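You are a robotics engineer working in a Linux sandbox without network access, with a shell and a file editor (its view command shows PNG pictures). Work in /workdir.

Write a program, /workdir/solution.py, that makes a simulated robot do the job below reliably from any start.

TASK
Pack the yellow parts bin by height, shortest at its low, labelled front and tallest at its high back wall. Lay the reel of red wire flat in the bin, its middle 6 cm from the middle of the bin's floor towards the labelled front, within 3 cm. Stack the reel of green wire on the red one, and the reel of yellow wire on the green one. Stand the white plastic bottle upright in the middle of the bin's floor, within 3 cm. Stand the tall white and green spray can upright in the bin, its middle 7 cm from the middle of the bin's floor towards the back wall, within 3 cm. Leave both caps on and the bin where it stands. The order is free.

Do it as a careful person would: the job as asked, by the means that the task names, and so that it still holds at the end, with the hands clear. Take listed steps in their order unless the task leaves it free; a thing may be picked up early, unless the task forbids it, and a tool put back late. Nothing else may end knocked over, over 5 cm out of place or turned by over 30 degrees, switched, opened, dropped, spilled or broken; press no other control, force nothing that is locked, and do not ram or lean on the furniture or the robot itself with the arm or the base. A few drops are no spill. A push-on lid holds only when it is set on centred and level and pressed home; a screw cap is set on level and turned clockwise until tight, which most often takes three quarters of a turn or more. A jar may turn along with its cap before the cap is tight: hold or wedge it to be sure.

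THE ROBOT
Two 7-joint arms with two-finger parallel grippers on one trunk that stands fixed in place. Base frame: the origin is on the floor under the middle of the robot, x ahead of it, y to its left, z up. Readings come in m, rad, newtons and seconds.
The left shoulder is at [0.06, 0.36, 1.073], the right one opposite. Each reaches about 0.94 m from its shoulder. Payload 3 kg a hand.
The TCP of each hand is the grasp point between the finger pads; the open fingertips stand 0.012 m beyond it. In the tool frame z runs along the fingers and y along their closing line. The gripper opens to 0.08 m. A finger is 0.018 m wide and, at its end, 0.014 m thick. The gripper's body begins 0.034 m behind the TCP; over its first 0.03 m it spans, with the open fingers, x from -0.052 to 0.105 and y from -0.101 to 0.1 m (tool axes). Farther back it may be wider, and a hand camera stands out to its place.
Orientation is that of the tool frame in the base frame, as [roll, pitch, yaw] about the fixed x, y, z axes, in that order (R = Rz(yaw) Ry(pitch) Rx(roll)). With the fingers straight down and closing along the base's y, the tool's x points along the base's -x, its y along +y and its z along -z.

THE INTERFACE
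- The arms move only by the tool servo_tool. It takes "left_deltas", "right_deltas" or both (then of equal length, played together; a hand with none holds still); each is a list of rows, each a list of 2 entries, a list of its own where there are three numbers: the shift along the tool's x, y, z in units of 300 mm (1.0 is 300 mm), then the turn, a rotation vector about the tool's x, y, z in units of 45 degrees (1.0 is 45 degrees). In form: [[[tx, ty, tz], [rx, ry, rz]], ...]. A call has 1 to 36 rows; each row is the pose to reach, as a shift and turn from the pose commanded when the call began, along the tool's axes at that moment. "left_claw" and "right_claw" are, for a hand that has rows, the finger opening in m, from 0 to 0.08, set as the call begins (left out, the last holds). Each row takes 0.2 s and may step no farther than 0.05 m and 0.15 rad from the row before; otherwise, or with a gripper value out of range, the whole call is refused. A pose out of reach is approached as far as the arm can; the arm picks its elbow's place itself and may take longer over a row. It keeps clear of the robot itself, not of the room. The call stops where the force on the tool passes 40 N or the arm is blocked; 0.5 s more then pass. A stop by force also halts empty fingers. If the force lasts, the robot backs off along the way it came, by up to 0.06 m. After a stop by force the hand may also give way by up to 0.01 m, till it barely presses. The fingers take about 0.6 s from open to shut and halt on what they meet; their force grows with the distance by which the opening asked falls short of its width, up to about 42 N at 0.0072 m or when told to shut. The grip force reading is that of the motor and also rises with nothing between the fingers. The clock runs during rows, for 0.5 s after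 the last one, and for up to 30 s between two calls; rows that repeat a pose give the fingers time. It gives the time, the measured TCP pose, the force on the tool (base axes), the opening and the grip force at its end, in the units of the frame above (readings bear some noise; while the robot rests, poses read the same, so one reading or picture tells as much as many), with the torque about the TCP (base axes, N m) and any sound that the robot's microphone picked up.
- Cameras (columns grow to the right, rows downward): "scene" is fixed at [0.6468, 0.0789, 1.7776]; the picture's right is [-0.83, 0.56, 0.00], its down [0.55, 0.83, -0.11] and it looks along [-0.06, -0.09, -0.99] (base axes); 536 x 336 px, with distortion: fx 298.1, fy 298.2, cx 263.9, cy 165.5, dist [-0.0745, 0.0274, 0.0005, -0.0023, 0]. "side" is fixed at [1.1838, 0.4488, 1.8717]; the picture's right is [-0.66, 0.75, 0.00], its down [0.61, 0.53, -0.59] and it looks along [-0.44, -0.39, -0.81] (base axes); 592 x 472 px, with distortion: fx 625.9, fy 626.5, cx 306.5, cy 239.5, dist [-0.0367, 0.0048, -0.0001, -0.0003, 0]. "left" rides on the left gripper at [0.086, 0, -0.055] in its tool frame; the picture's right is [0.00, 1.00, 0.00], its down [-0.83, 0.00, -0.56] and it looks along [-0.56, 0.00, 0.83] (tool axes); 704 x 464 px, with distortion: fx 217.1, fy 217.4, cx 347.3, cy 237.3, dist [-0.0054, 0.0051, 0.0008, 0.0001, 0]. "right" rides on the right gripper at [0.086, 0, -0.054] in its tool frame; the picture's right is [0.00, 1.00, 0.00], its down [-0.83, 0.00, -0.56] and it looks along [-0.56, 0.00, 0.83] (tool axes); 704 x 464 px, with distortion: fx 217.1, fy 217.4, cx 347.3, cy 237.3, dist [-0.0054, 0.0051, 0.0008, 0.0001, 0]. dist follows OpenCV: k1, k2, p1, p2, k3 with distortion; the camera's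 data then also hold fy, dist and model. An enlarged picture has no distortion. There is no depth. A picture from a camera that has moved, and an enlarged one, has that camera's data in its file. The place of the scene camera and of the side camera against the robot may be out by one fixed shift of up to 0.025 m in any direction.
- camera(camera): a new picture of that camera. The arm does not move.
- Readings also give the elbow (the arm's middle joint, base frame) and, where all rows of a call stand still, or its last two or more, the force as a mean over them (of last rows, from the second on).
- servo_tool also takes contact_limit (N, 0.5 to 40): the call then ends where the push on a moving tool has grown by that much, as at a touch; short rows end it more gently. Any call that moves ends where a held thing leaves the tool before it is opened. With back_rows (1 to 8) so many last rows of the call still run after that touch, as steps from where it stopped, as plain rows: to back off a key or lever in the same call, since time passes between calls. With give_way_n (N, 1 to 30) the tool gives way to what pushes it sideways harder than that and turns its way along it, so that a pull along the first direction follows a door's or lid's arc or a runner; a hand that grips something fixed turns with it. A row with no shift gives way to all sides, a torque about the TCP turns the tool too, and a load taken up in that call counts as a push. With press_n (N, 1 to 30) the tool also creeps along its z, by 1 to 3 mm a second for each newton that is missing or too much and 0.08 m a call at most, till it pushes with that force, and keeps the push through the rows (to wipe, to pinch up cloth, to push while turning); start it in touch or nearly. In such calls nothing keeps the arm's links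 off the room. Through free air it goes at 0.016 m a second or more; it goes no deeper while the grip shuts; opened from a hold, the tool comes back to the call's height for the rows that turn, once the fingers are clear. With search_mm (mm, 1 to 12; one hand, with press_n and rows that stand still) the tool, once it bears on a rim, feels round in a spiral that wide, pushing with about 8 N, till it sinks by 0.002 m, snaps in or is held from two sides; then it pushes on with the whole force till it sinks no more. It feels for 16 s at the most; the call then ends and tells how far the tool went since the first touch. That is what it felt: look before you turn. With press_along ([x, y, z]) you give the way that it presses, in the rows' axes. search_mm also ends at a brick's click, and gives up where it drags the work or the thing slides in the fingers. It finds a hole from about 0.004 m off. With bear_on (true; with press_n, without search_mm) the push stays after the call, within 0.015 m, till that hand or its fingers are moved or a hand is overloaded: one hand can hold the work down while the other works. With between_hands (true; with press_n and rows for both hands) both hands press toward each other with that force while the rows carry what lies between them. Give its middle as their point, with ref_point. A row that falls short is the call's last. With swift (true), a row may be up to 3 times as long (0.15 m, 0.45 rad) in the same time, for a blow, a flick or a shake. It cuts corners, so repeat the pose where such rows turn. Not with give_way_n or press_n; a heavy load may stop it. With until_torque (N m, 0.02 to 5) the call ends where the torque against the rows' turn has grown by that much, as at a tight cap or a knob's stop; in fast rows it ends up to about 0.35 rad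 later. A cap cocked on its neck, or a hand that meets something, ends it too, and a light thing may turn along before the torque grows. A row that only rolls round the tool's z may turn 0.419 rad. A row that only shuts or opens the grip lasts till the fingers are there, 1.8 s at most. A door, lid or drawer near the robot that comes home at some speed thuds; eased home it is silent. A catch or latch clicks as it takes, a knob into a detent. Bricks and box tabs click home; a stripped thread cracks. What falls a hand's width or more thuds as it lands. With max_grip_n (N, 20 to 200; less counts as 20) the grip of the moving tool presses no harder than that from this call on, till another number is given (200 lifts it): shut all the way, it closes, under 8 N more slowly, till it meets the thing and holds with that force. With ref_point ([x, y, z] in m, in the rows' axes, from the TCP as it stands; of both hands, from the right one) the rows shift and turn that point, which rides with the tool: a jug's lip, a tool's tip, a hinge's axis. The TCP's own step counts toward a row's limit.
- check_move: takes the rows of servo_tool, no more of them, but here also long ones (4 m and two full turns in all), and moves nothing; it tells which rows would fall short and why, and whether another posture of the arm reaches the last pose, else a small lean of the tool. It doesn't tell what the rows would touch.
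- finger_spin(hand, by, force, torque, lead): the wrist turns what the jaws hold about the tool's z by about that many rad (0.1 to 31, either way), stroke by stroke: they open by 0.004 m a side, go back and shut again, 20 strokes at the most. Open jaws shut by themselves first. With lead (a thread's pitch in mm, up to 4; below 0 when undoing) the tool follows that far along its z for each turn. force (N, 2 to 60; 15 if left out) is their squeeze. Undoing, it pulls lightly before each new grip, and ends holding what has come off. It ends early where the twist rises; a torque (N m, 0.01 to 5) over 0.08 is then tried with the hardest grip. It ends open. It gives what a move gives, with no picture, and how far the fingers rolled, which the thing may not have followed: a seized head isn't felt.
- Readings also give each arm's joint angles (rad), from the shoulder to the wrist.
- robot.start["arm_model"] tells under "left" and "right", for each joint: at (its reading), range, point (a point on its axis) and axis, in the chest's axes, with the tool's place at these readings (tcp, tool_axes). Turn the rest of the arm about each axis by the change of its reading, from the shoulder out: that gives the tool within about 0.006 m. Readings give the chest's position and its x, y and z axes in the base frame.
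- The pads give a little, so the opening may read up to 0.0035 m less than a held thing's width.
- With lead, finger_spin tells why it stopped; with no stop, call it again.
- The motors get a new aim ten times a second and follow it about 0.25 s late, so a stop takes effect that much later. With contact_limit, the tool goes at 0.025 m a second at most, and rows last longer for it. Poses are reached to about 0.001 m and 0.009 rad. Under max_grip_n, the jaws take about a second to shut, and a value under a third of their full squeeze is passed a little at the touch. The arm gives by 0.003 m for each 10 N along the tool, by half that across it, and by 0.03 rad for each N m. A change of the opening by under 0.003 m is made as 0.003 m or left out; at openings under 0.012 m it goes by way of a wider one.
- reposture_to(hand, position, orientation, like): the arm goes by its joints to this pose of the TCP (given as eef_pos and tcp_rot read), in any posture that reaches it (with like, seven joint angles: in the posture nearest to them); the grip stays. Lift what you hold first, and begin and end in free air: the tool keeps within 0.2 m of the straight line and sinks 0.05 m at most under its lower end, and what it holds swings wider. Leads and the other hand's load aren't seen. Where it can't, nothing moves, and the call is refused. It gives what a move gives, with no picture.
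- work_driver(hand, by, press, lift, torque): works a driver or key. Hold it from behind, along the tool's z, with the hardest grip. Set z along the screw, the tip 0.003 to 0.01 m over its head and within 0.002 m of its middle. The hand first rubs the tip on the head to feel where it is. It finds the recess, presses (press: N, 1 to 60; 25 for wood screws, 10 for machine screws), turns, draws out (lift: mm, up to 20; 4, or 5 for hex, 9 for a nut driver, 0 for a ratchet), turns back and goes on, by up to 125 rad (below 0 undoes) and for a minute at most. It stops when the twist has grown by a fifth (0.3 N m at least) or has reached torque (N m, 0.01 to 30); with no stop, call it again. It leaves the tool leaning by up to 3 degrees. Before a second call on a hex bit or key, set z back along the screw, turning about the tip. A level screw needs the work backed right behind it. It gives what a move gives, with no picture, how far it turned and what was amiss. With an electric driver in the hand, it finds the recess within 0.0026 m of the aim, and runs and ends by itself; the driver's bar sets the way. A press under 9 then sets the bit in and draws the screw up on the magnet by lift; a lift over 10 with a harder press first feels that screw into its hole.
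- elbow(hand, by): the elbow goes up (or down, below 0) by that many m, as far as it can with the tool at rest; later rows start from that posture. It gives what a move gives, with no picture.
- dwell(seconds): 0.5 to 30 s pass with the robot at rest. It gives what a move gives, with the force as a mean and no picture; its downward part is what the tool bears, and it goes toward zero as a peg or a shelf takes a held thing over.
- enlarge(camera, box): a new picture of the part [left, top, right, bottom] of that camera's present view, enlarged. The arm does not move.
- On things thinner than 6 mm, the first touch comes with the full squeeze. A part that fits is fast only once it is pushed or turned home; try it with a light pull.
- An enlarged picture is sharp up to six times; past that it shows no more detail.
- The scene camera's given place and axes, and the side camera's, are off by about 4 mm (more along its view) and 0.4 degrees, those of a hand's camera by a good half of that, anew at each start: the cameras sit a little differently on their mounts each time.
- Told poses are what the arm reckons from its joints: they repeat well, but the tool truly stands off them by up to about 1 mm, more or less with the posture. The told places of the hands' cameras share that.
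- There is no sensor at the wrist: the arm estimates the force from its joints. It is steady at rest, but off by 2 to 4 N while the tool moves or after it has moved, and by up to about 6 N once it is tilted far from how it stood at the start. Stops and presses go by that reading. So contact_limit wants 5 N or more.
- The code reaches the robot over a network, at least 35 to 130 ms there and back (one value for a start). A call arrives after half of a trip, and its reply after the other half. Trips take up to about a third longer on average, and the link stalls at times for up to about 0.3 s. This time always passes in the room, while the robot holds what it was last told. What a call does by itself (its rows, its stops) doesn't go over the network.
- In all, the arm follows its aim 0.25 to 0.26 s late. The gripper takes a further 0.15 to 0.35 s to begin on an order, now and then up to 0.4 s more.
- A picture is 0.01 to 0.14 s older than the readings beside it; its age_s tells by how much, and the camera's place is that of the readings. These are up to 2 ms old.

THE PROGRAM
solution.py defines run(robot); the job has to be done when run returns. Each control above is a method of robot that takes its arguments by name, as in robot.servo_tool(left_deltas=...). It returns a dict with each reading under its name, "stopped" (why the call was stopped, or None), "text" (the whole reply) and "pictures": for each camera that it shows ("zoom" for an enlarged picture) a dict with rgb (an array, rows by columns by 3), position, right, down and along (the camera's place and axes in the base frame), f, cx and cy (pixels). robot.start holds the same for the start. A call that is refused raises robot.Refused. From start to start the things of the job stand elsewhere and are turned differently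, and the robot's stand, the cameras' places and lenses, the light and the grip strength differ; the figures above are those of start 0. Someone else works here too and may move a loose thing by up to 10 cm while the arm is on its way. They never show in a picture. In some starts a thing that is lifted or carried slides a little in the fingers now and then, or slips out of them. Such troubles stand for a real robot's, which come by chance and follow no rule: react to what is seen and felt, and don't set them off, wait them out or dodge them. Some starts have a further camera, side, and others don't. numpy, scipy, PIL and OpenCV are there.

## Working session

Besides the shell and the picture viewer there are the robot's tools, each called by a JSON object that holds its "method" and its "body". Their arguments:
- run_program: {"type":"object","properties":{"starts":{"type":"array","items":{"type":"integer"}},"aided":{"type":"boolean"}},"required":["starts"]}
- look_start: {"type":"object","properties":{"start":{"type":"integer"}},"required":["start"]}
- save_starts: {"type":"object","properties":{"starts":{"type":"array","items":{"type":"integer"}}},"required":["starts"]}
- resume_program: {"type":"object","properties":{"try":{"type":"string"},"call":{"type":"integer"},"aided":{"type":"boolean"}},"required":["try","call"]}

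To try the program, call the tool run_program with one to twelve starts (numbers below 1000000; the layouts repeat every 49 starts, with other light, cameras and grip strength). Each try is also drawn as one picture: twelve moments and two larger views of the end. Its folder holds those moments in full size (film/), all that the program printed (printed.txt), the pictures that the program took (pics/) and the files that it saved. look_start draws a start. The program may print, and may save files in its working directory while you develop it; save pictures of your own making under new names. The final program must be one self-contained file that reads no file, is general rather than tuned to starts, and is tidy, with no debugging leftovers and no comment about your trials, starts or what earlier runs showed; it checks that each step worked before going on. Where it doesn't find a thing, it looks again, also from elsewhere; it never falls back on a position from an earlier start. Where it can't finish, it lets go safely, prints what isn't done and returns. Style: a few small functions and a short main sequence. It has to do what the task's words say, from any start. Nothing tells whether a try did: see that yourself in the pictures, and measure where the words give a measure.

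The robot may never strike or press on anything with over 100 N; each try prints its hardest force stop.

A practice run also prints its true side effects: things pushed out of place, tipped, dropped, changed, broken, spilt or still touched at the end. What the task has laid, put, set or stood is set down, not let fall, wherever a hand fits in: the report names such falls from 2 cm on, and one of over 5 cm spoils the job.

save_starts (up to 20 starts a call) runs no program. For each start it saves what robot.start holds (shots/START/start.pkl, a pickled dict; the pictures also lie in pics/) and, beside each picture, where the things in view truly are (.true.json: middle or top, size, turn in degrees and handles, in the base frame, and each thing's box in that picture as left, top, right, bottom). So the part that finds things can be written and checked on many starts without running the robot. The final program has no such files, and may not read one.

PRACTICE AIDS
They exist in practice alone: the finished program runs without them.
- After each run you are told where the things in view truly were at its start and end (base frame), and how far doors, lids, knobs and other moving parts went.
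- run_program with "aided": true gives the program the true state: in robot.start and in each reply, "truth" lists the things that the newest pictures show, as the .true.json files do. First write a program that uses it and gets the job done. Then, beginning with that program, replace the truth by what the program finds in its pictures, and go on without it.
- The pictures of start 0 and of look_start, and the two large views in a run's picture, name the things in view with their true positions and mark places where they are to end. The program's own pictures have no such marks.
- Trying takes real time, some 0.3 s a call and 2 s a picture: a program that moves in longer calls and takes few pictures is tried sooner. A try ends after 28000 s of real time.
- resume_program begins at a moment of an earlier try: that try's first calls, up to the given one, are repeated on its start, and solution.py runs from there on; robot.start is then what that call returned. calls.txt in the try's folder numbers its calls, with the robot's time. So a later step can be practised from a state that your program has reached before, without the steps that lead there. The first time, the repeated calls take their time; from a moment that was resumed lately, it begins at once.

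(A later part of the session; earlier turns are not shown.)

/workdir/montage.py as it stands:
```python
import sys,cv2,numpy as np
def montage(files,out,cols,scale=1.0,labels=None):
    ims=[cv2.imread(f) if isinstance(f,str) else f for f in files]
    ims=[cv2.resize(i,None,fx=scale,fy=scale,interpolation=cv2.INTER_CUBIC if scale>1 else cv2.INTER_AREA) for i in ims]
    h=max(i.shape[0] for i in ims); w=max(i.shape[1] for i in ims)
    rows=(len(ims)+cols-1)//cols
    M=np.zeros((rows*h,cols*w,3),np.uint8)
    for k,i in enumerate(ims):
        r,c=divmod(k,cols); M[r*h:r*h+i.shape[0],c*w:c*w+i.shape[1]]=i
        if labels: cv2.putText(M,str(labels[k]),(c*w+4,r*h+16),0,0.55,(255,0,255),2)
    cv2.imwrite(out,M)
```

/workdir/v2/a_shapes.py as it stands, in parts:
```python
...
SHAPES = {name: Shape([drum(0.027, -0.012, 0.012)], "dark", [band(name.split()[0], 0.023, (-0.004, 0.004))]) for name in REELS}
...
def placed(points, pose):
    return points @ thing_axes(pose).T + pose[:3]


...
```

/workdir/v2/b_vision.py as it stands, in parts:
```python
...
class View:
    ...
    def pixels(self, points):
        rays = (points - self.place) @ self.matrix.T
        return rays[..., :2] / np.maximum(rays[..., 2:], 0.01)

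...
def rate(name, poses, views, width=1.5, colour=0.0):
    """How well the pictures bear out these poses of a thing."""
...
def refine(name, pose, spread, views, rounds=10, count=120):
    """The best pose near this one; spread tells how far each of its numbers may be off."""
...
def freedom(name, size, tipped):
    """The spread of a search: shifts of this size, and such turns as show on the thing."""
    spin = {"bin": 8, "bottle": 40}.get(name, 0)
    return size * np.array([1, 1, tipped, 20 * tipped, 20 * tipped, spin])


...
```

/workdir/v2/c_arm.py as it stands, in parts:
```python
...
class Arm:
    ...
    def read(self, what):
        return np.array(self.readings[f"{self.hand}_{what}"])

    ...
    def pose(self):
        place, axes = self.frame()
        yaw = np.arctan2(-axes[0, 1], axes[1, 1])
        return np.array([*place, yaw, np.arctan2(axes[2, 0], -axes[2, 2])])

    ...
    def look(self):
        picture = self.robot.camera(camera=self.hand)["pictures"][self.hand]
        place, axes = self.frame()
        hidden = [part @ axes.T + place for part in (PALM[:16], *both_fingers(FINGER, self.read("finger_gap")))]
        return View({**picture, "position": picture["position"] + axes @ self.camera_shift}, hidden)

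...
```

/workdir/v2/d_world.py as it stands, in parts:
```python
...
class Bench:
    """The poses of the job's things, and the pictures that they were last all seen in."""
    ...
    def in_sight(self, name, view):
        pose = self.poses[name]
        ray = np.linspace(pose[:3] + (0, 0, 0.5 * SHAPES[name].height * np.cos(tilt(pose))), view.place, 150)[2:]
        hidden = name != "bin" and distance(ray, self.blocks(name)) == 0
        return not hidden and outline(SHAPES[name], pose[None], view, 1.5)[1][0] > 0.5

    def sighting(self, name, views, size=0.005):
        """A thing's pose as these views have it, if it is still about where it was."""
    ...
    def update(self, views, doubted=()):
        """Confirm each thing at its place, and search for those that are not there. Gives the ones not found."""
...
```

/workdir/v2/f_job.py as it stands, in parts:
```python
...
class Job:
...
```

```bash
cd /workdir && cat runs/009_start29/trace.txt | cut -c1-170; echo; grep -v '^    [0-9]* t[0-9]* . rows[0-9]* \[.*\] gap [0-9.]*  $' runs/009_start1/trace.txt | cut -c1-170
```

```text
    1 t2 r rows5 [0.63, -0.4, 1.15] gap 0.0801  
    2 t4 l rows6 [0.63, 0.4, 1.151] gap 0.0801  
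    5 t6 r rows6 [0.63, -0.14, 1.15] gap 0.0801  
    6 t8 l rows6 [0.631, 0.14, 1.149] gap 0.0801  
SURVEY 15s missing [] doubted ((),): red -4,-2 | gre -3,-2 | yel -5,-1 | bot -0,0 a3 | can 1,-1 | bin -2,-0 a0
PLAN red reel 1s -> ('red reel', 'right', [0.61, -0.187, 0.785, 2.443, 0.367], [0.607, 0.085, 0.807, 1.4, 0.37])
    9 t27 l rows9 [0.42, 0.451, 1.119] gap 0.0801  
    10 t32 r rows19 [0.61, -0.186, 1.021] gap 0.0689  
  LOOK True red -0,-3
    12 t40 r rows19 [0.614, -0.188, 0.835] gap 0.0689  
  LOOK True red 0,-0
    14 t43 r rows5 [0.614, -0.186, 0.785] gap 0.0689  
  LOOK True red 0,-0
    16 t45 r rows4 [0.614, -0.186, 0.785] gap 0.0525  
    17 t48 r rows10 [0.608, 0.086, 0.904] gap 0.0525  
    18 t49 r rows3 [0.608, 0.085, 0.827] gap 0.0525  
    19 t52 r rows9 [0.608, 0.085, 0.802] gap 0.0525  
    20 t53 r rows4 [0.607, 0.085, 0.802] gap 0.0614  
    21 t55 r rows5 [0.607, 0.086, 1.018] gap 0.0614  
  LOOK True red -1,-2
DONE red reel True red -1,-2 true [0.607, 0.086, 0.776, 0.0, -62.0]
PLAN green reel 2s -> ('green reel', 'right', [0.605, -0.073, 0.785, 1.92, 0.175], [0.611, 0.084, 0.813, 1.575, 0.17])
    23 t59 r rows5 [0.604, -0.073, 1.02] gap 0.0694  
  LOOK True gre -0,-3
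    25 t68 r rows19 [0.608, -0.075, 0.835] gap 0.0694  
  LOOK True gre 0,-1
    27 t71 r rows6 [0.608, -0.071, 0.786] gap 0.0694  
  LOOK True gre 0,-0
    29 t72 r rows4 [0.608, -0.072, 0.786] gap 0.0520  
    30 t75 r rows7 [0.612, 0.085, 0.906] gap 0.0520  
    31 t76 r rows3 [0.611, 0.085, 0.833] gap 0.0520  
    32 t78 r rows9 [0.611, 0.084, 0.814] gap 0.0520 stopped in row 8 (right hand): the force on the tool changed by as much as was asked; the commanded  
    33 t80 r rows4 [0.612, 0.083, 0.814] gap 0.0611  
    34 t82 r rows5 [0.611, 0.084, 1.02] gap 0.0611  
  LOOK True gre -2,-3
DONE green reel True gre -2,-3 true [0.611, 0.084, 0.8, 0.0, 180.0]
PLAN yellow reel 1s -> ('yellow reel', 'left', [0.627, 0.401, 0.785, 2.269, 0.367], [0.609, 0.081, 0.837, 1.575, 0.37])
    36 t86 r rows13 [0.42, -0.45, 1.12] gap 0.0801  
    37 t91 l rows18 [0.627, 0.402, 1.02] gap 0.0689  
  LOOK False yel -5,-1
DONE yellow reel False yel -5,-1 true [0.632, 0.402, 0.772, 0.0, 225.0]
    39 t94 r rows5 [0.629, -0.402, 1.15] gap 0.0801  
    40 t98 l rows18 [0.63, 0.4, 1.15] gap 0.0801  
    43 t101 r rows6 [0.631, -0.14, 1.15] gap 0.0801  
    44 t103 l rows6 [0.631, 0.141, 1.149] gap 0.0801  
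SURVEY 1s missing [] doubted ((),): red -1,-2 | gre -5,-0 | yel -6,-0 | bot -1,1 a4 | can -1,-0 | bin -2,-0 a0
PLAN yellow reel 1s -> ('yellow reel', 'left', [0.626, 0.402, 0.785, 0.175, 0.175], [0.606, 0.084, 0.837, 1.399, 0.17])
    47 t109 r rows9 [0.422, -0.449, 1.119] gap 0.0801  
    48 t112 l rows7 [0.625, 0.4, 1.02] gap 0.0689  
  LOOK True yel -4,-0
    50 t120 l rows19 [0.628, 0.402, 0.835] gap 0.0689  
  LOOK True yel -1,-1
    52 t124 l rows6 [0.632, 0.402, 0.785] gap 0.0689  
  LOOK True yel 0,-0
    54 t126 l rows4 [0.632, 0.402, 0.786] gap 0.0525  
    55 t129 l rows12 [0.606, 0.084, 0.857] gap 0.0525  
    56 t130 l rows1 [0.606, 0.084, 0.857] gap 0.0525  
    57 t132 l rows9 [0.606, 0.084, 0.838] gap 0.0525 stopped in row 9 (left hand): the force on the tool changed by as much as was asked; the commanded p 
    58 t134 l rows4 [0.606, 0.084, 0.838] gap 0.0614  
    59 t136 l rows5 [0.605, 0.084, 1.019] gap 0.0614  
  LOOK True yel -2,-3
DONE yellow reel True yel -2,-3 true [0.607, 0.084, 0.824, 0.0, -64.0]
PLAN bottle 1s -> ('bottle', 'right', [0.729, -0.099, 0.87, 2.967, 0.0], [0.667, 0.1, 0.874, 2.97, 0.0])
    61 t140 l rows11 [0.421, 0.45, 1.118] gap 0.0801  
    62 t146 r rows22 [0.728, -0.099, 1.02] gap 0.0460  
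  LOOK True bot -1,-1 a-1
    64 t151 r rows10 [0.729, -0.101, 0.921] gap 0.0460  
  LOOK True bot -1,-0 a-0
    66 t154 r rows6 [0.729, -0.101, 0.87] gap 0.0460  
  LOOK True bot -1,-0 a-2
    68 t156 r rows4 [0.729, -0.101, 0.87] gap 0.0299  
    69 t159 r rows9 [0.668, 0.101, 0.972] gap 0.0299  
    70 t160 r rows3 [0.668, 0.099, 0.895] gap 0.0299  
    71 t163 r rows9 [0.668, 0.1, 0.874] gap 0.0299 stopped in row 9 (right hand): the force on the tool changed by as much as was asked; the commanded  
    72 t164 r rows4 [0.668, 0.1, 0.874] gap 0.0390  
    73 t166 r rows4 [0.668, 0.1, 1.018] gap 0.0390  
  LOOK True bot -1,1 a-3
DONE bottle True bot -1,1 a-3 true [0.668, 0.101, 0.823, 0.0, 0.0]
PLAN can 1s -> ('can', 'right', [0.728, -0.267, 0.927, 0.175, -0.175], [0.73, 0.1, 0.931, 0.701, -0.17])
    75 t172 r rows21 [0.729, -0.267, 1.02] gap 0.0679  
  LOOK True can 1,1
    77 t175 r rows5 [0.73, -0.266, 0.977] gap 0.0679  
  LOOK True can 3,2
    79 t178 r rows5 [0.731, -0.265, 0.927] gap 0.0679  
  LOOK True can 1,-0
    81 t180 r rows4 [0.731, -0.265, 0.927] gap 0.0520  
    82 t183 r rows12 [0.731, 0.101, 1.066] gap 0.0520  
    83 t185 r rows4 [0.73, 0.1, 0.952] gap 0.0520  
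    84 t187 r rows9 [0.731, 0.1, 0.931] gap 0.0520 stopped in row 9 (right hand): the force on the tool changed by as much as was asked; the commanded  
    85 t189 r rows4 [0.731, 0.1, 0.931] gap 0.0611  
    86 t190 r rows2 [0.73, 0.1, 1.02] gap 0.0611  
  LOOK False can 1,2
DONE can False can 1,2 true [0.729, 0.098, 0.856, 0.0, -1.0]
    88 t194 r rows12 [0.628, -0.399, 1.151] gap 0.0801  
    89 t195 l rows5 [0.63, 0.399, 1.151] gap 0.0801  
    92 t198 r rows6 [0.632, -0.142, 1.151] gap 0.0801  
    93 t200 l rows6 [0.629, 0.14, 1.149] gap 0.0801  
SURVEY 1s missing [] doubted ((),): red -1,-1 | gre -5,-0 | yel -3,4 | bot 0,0 a2 | can -1,-1 | bin -1,-0 a0
    96 t204 r rows6 [0.629, -0.397, 1.149] gap 0.0801  
    97 t206 l rows6 [0.631, 0.399, 1.15] gap 0.0801  
    100 t209 r rows6 [0.63, -0.141, 1.151] gap 0.0801  
    101 t211 l rows6 [0.63, 0.139, 1.151] gap 0.0801  
SURVEY 1s missing [] doubted ((),): red -1,-1 | gre -5,-0 | yel -2,3 | bot 0,-0 a0 | can -1,-2 | bin -1,-0 a0
    104 t214 r rows9 [0.419, -0.45, 1.119] gap 0.0801  
    105 t217 l rows9 [0.42, 0.45, 1.12] gap 0.0801  

SURVEY 16s missing [] doubted ((),): red 0,-0 | gre -1,-2 | yel -3,1 | bot 2,-1 a-3 | can 2,-0 | bin 2,1 a0
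PLAN red reel 1s -> ('red reel', 'right', [0.713, -0.256, 0.785, 0.349, 0.367], [0.711, 0.065, 0.807, 11.176, 0.37])
  LOOK True red -1,-2
  LOOK True red 1,0
  LOOK True red 1,0
  LOOK True red 0,0
DONE red reel True red 0,0 true [0.71, 0.065, 0.776, 0.0, 35.0]
PLAN green reel 2s -> ('green reel', 'right', [0.716, -0.143, 0.785, 0.698, 0.175], [0.71, 0.065, 0.813, 11.35, 0.17])
  LOOK False gre -1,-2
DONE green reel False gre -1,-2 true [0.717, -0.141, 0.772, 0.0, 81.0]
SURVEY 1s missing [] doubted ((),): red -0,0 | gre -0,-1 | yel -4,1 | bot -2,1 a10 | can 1,-0 | bin 5,1 a0
PLAN green reel 2s -> ('green reel', 'right', [0.717, -0.142, 0.785, 0.698, 0.175], [0.71, 0.065, 0.813, 11.349, 0.17])
  LOOK True gre -0,-1
  LOOK False gre 63,55
DONE green reel False gre 63,55 true [0.654, -0.197, 0.772, 0.0, 81.0]
SURVEY 7s missing [] doubted ((),): red -2,-1 | gre 0,-0 | yel -3,-0 | bot -2,0 a10 | can 2,-0 | bin 6,0 a0
PLAN green reel 2s -> ('green reel', 'right', [0.654, -0.197, 0.785, 5.411, 0.367], [0.713, 0.064, 0.813, 11.172, 0.37])
  LOOK True gre 1,-1
  LOOK True gre 1,-1
  LOOK True gre 1,-1
    56 t121 r rows10 [0.683, -0.072, 0.907] gap 0.0000 stopped in row 6 (right hand): the held thing left the tool; the commanded pose is now the measured  
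DONE green reel False gre -8,-83 true [0.663, -0.115, 0.772, 0.0, 76.0]
SURVEY 7s missing [] doubted (('green reel',),): red -0,-0 | gre -1,-0 | yel -3,-0 | bot -3,2 a9 | can 0,0 | bin 5,1 a0
PLAN green reel 2s -> ('green reel', 'left', [0.662, -0.115, 0.785, 3.84, 0.367], [0.715, 0.065, 0.813, 11.175, 0.37])
  LOOK True gre 2,-1
  LOOK True gre 2,-1
  LOOK True gre 1,-2
    76 t169 l rows9 [0.716, 0.065, 0.814] gap 0.0522 stopped in row 9 (left hand): the force on the tool changed by as much as was asked; the commanded p 
  LOOK True gre -2,2
DONE green reel True gre -2,2 true [0.714, 0.066, 0.8, 0.0, 137.0]
PLAN yellow reel 1s -> ('yellow reel', 'left', [0.709, 0.202, 0.785, 5.061, -0.175], [0.712, 0.068, 0.837, 11.0, -0.17])
  LOOK True yel -1,3
  LOOK True yel 1,-1
  LOOK True yel 1,-1
    89 t194 l rows9 [0.713, 0.068, 0.837] gap 0.0524 stopped in row 9 (left hand): the force on the tool changed by as much as was asked; the commanded p 
  LOOK True yel 1,4
DONE yellow reel True yel 1,4 true [0.713, 0.068, 0.824, 0.0, -47.0]
PLAN bottle 1s -> ('bottle', 'right', [0.806, -0.111, 0.87, 0.175, -0.349], [0.774, 0.051, 0.874, 6.462, -0.35])
  LOOK True bot 2,-0 a-3
  LOOK True bot 2,0 a1
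  LOOK False bot 2,0 a1
DONE bottle False bot 2,0 a1 true [0.809, -0.113, 0.819, 0.0, -11.0]
SURVEY 1s missing [] doubted ((),): red -0,-0 | gre -2,2 | yel -2,1 | bot -1,0 a5 | can 0,0 | bin 5,1 a0
PLAN bottle 1s -> ('bottle', 'right', [0.808, -0.113, 0.87, 1.047, -0.349], [0.774, 0.051, 0.874, 7.507, -0.35])
  LOOK False bot 2,1 a-3
DONE bottle False bot 2,1 a-3 true [0.809, -0.113, 0.819, 0.0, -11.0]
SURVEY 1s missing [] doubted ((),): red -0,-0 | gre -2,2 | yel -3,0 | bot -1,1 a6 | can 1,-0 | bin 6,1 a0
PLAN bottle 1s -> ('bottle', 'right', [0.808, -0.112, 0.87, 3.491, 0.367], [0.775, 0.051, 0.874, 9.779, 0.37])
  LOOK True bot -2,-1 a-1
  LOOK True bot -1,-1 a-1
  LOOK False bot -1,-0 a0
DONE bottle False bot -1,-0 a0 true [0.809, -0.113, 0.819, 0.0, -11.0]
SURVEY 1s missing [] doubted ((),): red -0,-0 | gre -2,2 | yel -2,1 | bot -2,1 a8 | can -1,0 | bin 5,1 a0
PLAN bottle 1s -> ('bottle', 'right', [0.807, -0.112, 0.87, 1.396, -0.349], [0.774, 0.051, 0.874, 7.682, -0.35])
  LOOK False bot 1,5 a1
DONE bottle False bot 1,5 a1 true [0.809, -0.113, 0.819, 0.0, -11.0]
SURVEY 1s missing [] doubted ((),): red -0,-0 | gre -2,2 | yel -2,0 | bot -2,1 a8 | can 1,-0 | bin 5,1 a0
PLAN bottle 1s -> ('bottle', 'right', [0.807, -0.112, 0.87, 0.698, -0.349], [0.774, 0.051, 0.874, 6.982, -0.35])
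  LOOK True bot 2,2 a-3
  LOOK True bot 2,2 a-0
  LOOK True bot 6,6 a8
    159 t319 r rows9 [0.774, 0.051, 0.874] gap 0.0302 stopped in row 9 (right hand): the force on the tool changed by as much as was asked; the commanded  
  LOOK True bot 5,4 a-8
DONE bottle True bot 5,4 a-8 true [0.772, 0.049, 0.823, 0.0, -11.0]
PLAN can 0s -> ('can', 'right', [0.706, -0.387, 0.927, 0.0, -0.576], [0.837, 0.051, 0.931, 6.807, -0.58])
  LOOK True can 5,-0
  LOOK True can 6,-0
  LOOK False can 6,-0
DONE can False can 6,-0 true [0.705, -0.387, 0.852, 0.0, 260.0]
SURVEY 6s missing ['red reel', 'green reel'] doubted ((),): red ? | gre ? | yel -3,-3,-53 tilt 29/0.0 | bot 1,1 a-13 | can 1,-0 | bin 6,1 a0
SURVEY 6s missing ['green reel'] doubted (['red reel', 'green reel'],): red -0,-0 | gre ? | yel -3,-6,-41 tilt 13/0.0 | bot -0,2 a-4 | can 0,0 | bin 1,-1 a-0
SURVEY 6s missing ['red reel', 'green reel'] doubted (['green reel'],): red ? | gre ? | yel -6,-3,-50 tilt 29/0.0 | bot -2,3 a-1 | can 0,0 | bin 1,0 a-0
SURVEY 6s missing ['red reel'] doubted (['red reel', 'green reel'],): red ? | gre 316,-75,-28 | yel -11,-3,-55 tilt 59/0.0 | bot 1,1 a-1 | can 1,-0 | bin 6,1 a0
```

```bash
cd /workdir && cat > rp.py <<'EOF'
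"""Offline access to the logs of the dev trailer."""
import sys,types,time,pickle,cv2,numpy as np
from montage import montage
def load(dev=False):
    import glob
    m=types.ModuleType('S'); exec(compile(''.join(open(p).read() for p in sorted(glob.glob('v2/[a-f]_*.py'))),'S','exec'),m.__dict__); return m
S=load()
TRUE = {"red reel": "red wire reel", "green reel": "green wire reel", "yellow reel": "yellow wire reel","bottle": "alcohol bottle", "can": "activator can", "bin": "parts bin"}
def unpack(r):
    r=dict(r); r['pictures']={k:{**p,'rgb':cv2.imdecode(p['rgb'],1)} for k,p in r['pictures'].items()}; return r
class Run:
    def __init__(s,name):
        s.name=name; s.log=pickle.load(open(f'runs/{name}/log.pkl','rb')); s.start=unpack(s.log[0][2]); s.job=S.Job(s)
        s.arms={a.hand:a for a in s.job.arms}; s.worlds=[]; W={}
        for _,_,r in s.log:
            for x in r.get('truth') or ():
                for n,t in TRUE.items():
                    if x['name']==t and 'centre' in x:
                        c=x['centre']; W[n]=np.array([c[0],c[1],c[2]+{'bottle':.0015,'can':.015}.get(n,0),np.radians(x['tilt'])*(x['tilt']>3),0,np.radians(x['yaw']+90)])
            s.worlds.append(dict(W))
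        s.looks=[i for i,e in enumerate(s.log) if e[0]=='camera']
    def camera(s,camera): return s.now
    def view(s,i):
        arm=s.arms[s.log[i][1]['camera']]; s.now=unpack(s.log[i][2]); arm.readings.update(s.now)
        v=arm.look(); v.rgb=s.now['pictures'][arm.hand]['rgb']; v.tool=arm.pose(); v.hand=arm.hand; v.i=i; return v
    def bench(s,i):
        b=S.Bench(dict(s.worlds[i])); return b
def draw(v,items,scale=3,boxed=None):
    im=cv2.resize(v.rgb[:,:,::-1],None,fx=scale,fy=scale,interpolation=cv2.INTER_CUBIC)
    im[cv2.resize(np.isnan(v.tones['dark']).astype(np.uint8),None,fx=scale,fy=scale)>0]//=2
    allp=[]
    for n,p,c in items:
        for part in S.SHAPES[n].parts:
            px=(v.pixels(S.placed(part,p))+.5)*scale-.5; allp.append(px)
            if c: cv2.polylines(im,[cv2.convexHull((px*16).clip(-1e6,1e6).astype(np.int32))],True,c,1,cv2.LINE_AA,4)
    if boxed:
        a=np.vstack(allp); c=((a.min(0)+a.max(0))/2).clip(0,im.shape[1::-1]); r=int(min(np.ptp(a,axis=0).max()*.7+20,700))
        im=cv2.resize(cv2.getRectSubPix(im,(2*r,2*r),tuple(map(float,c))),(boxed,boxed),interpolation=cv2.INTER_AREA)
    return im
EOF
cat > t13.py <<'EOF'
from rp import *
ims=[];labs=[]
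for name in sys.argv[1:]:
    R=Run(name)
    for i in R.looks:
        v=R.view(i); b=R.bench(i)
        if v.tool[2]>1.07 : continue
        for n in b.poses:
            if b.in_sight(n,v) and b.sighting(n,[v]) is None:
                p=S.refine(n,b.poses[n],S.freedom(n,.005,False),[v])
                ims.append(draw(v,[(n,b.poses[n],(0,255,0))],3,240)); labs.append(f'{i} {n[:3]} {S.rate(n,p[None],[v])[0]:.2f} {np.linalg.norm(p[:2]-b.poses[n][:2])*1000:.0f}')
print(len(ims)); montage(ims,'pics/m.png',5,1,labs)
R=Run('009_start1'); ims=[]
for i in R.looks[-16:-8]:
    v=R.view(i); w=R.worlds[i]; ims.append(draw(v,[(n,w[n],None) for n in S.REELS],4,300))
montage(ims,'pics/m2.png',4)
EOF
python t13.py 009_start1 009_start29
```

```text
30
```

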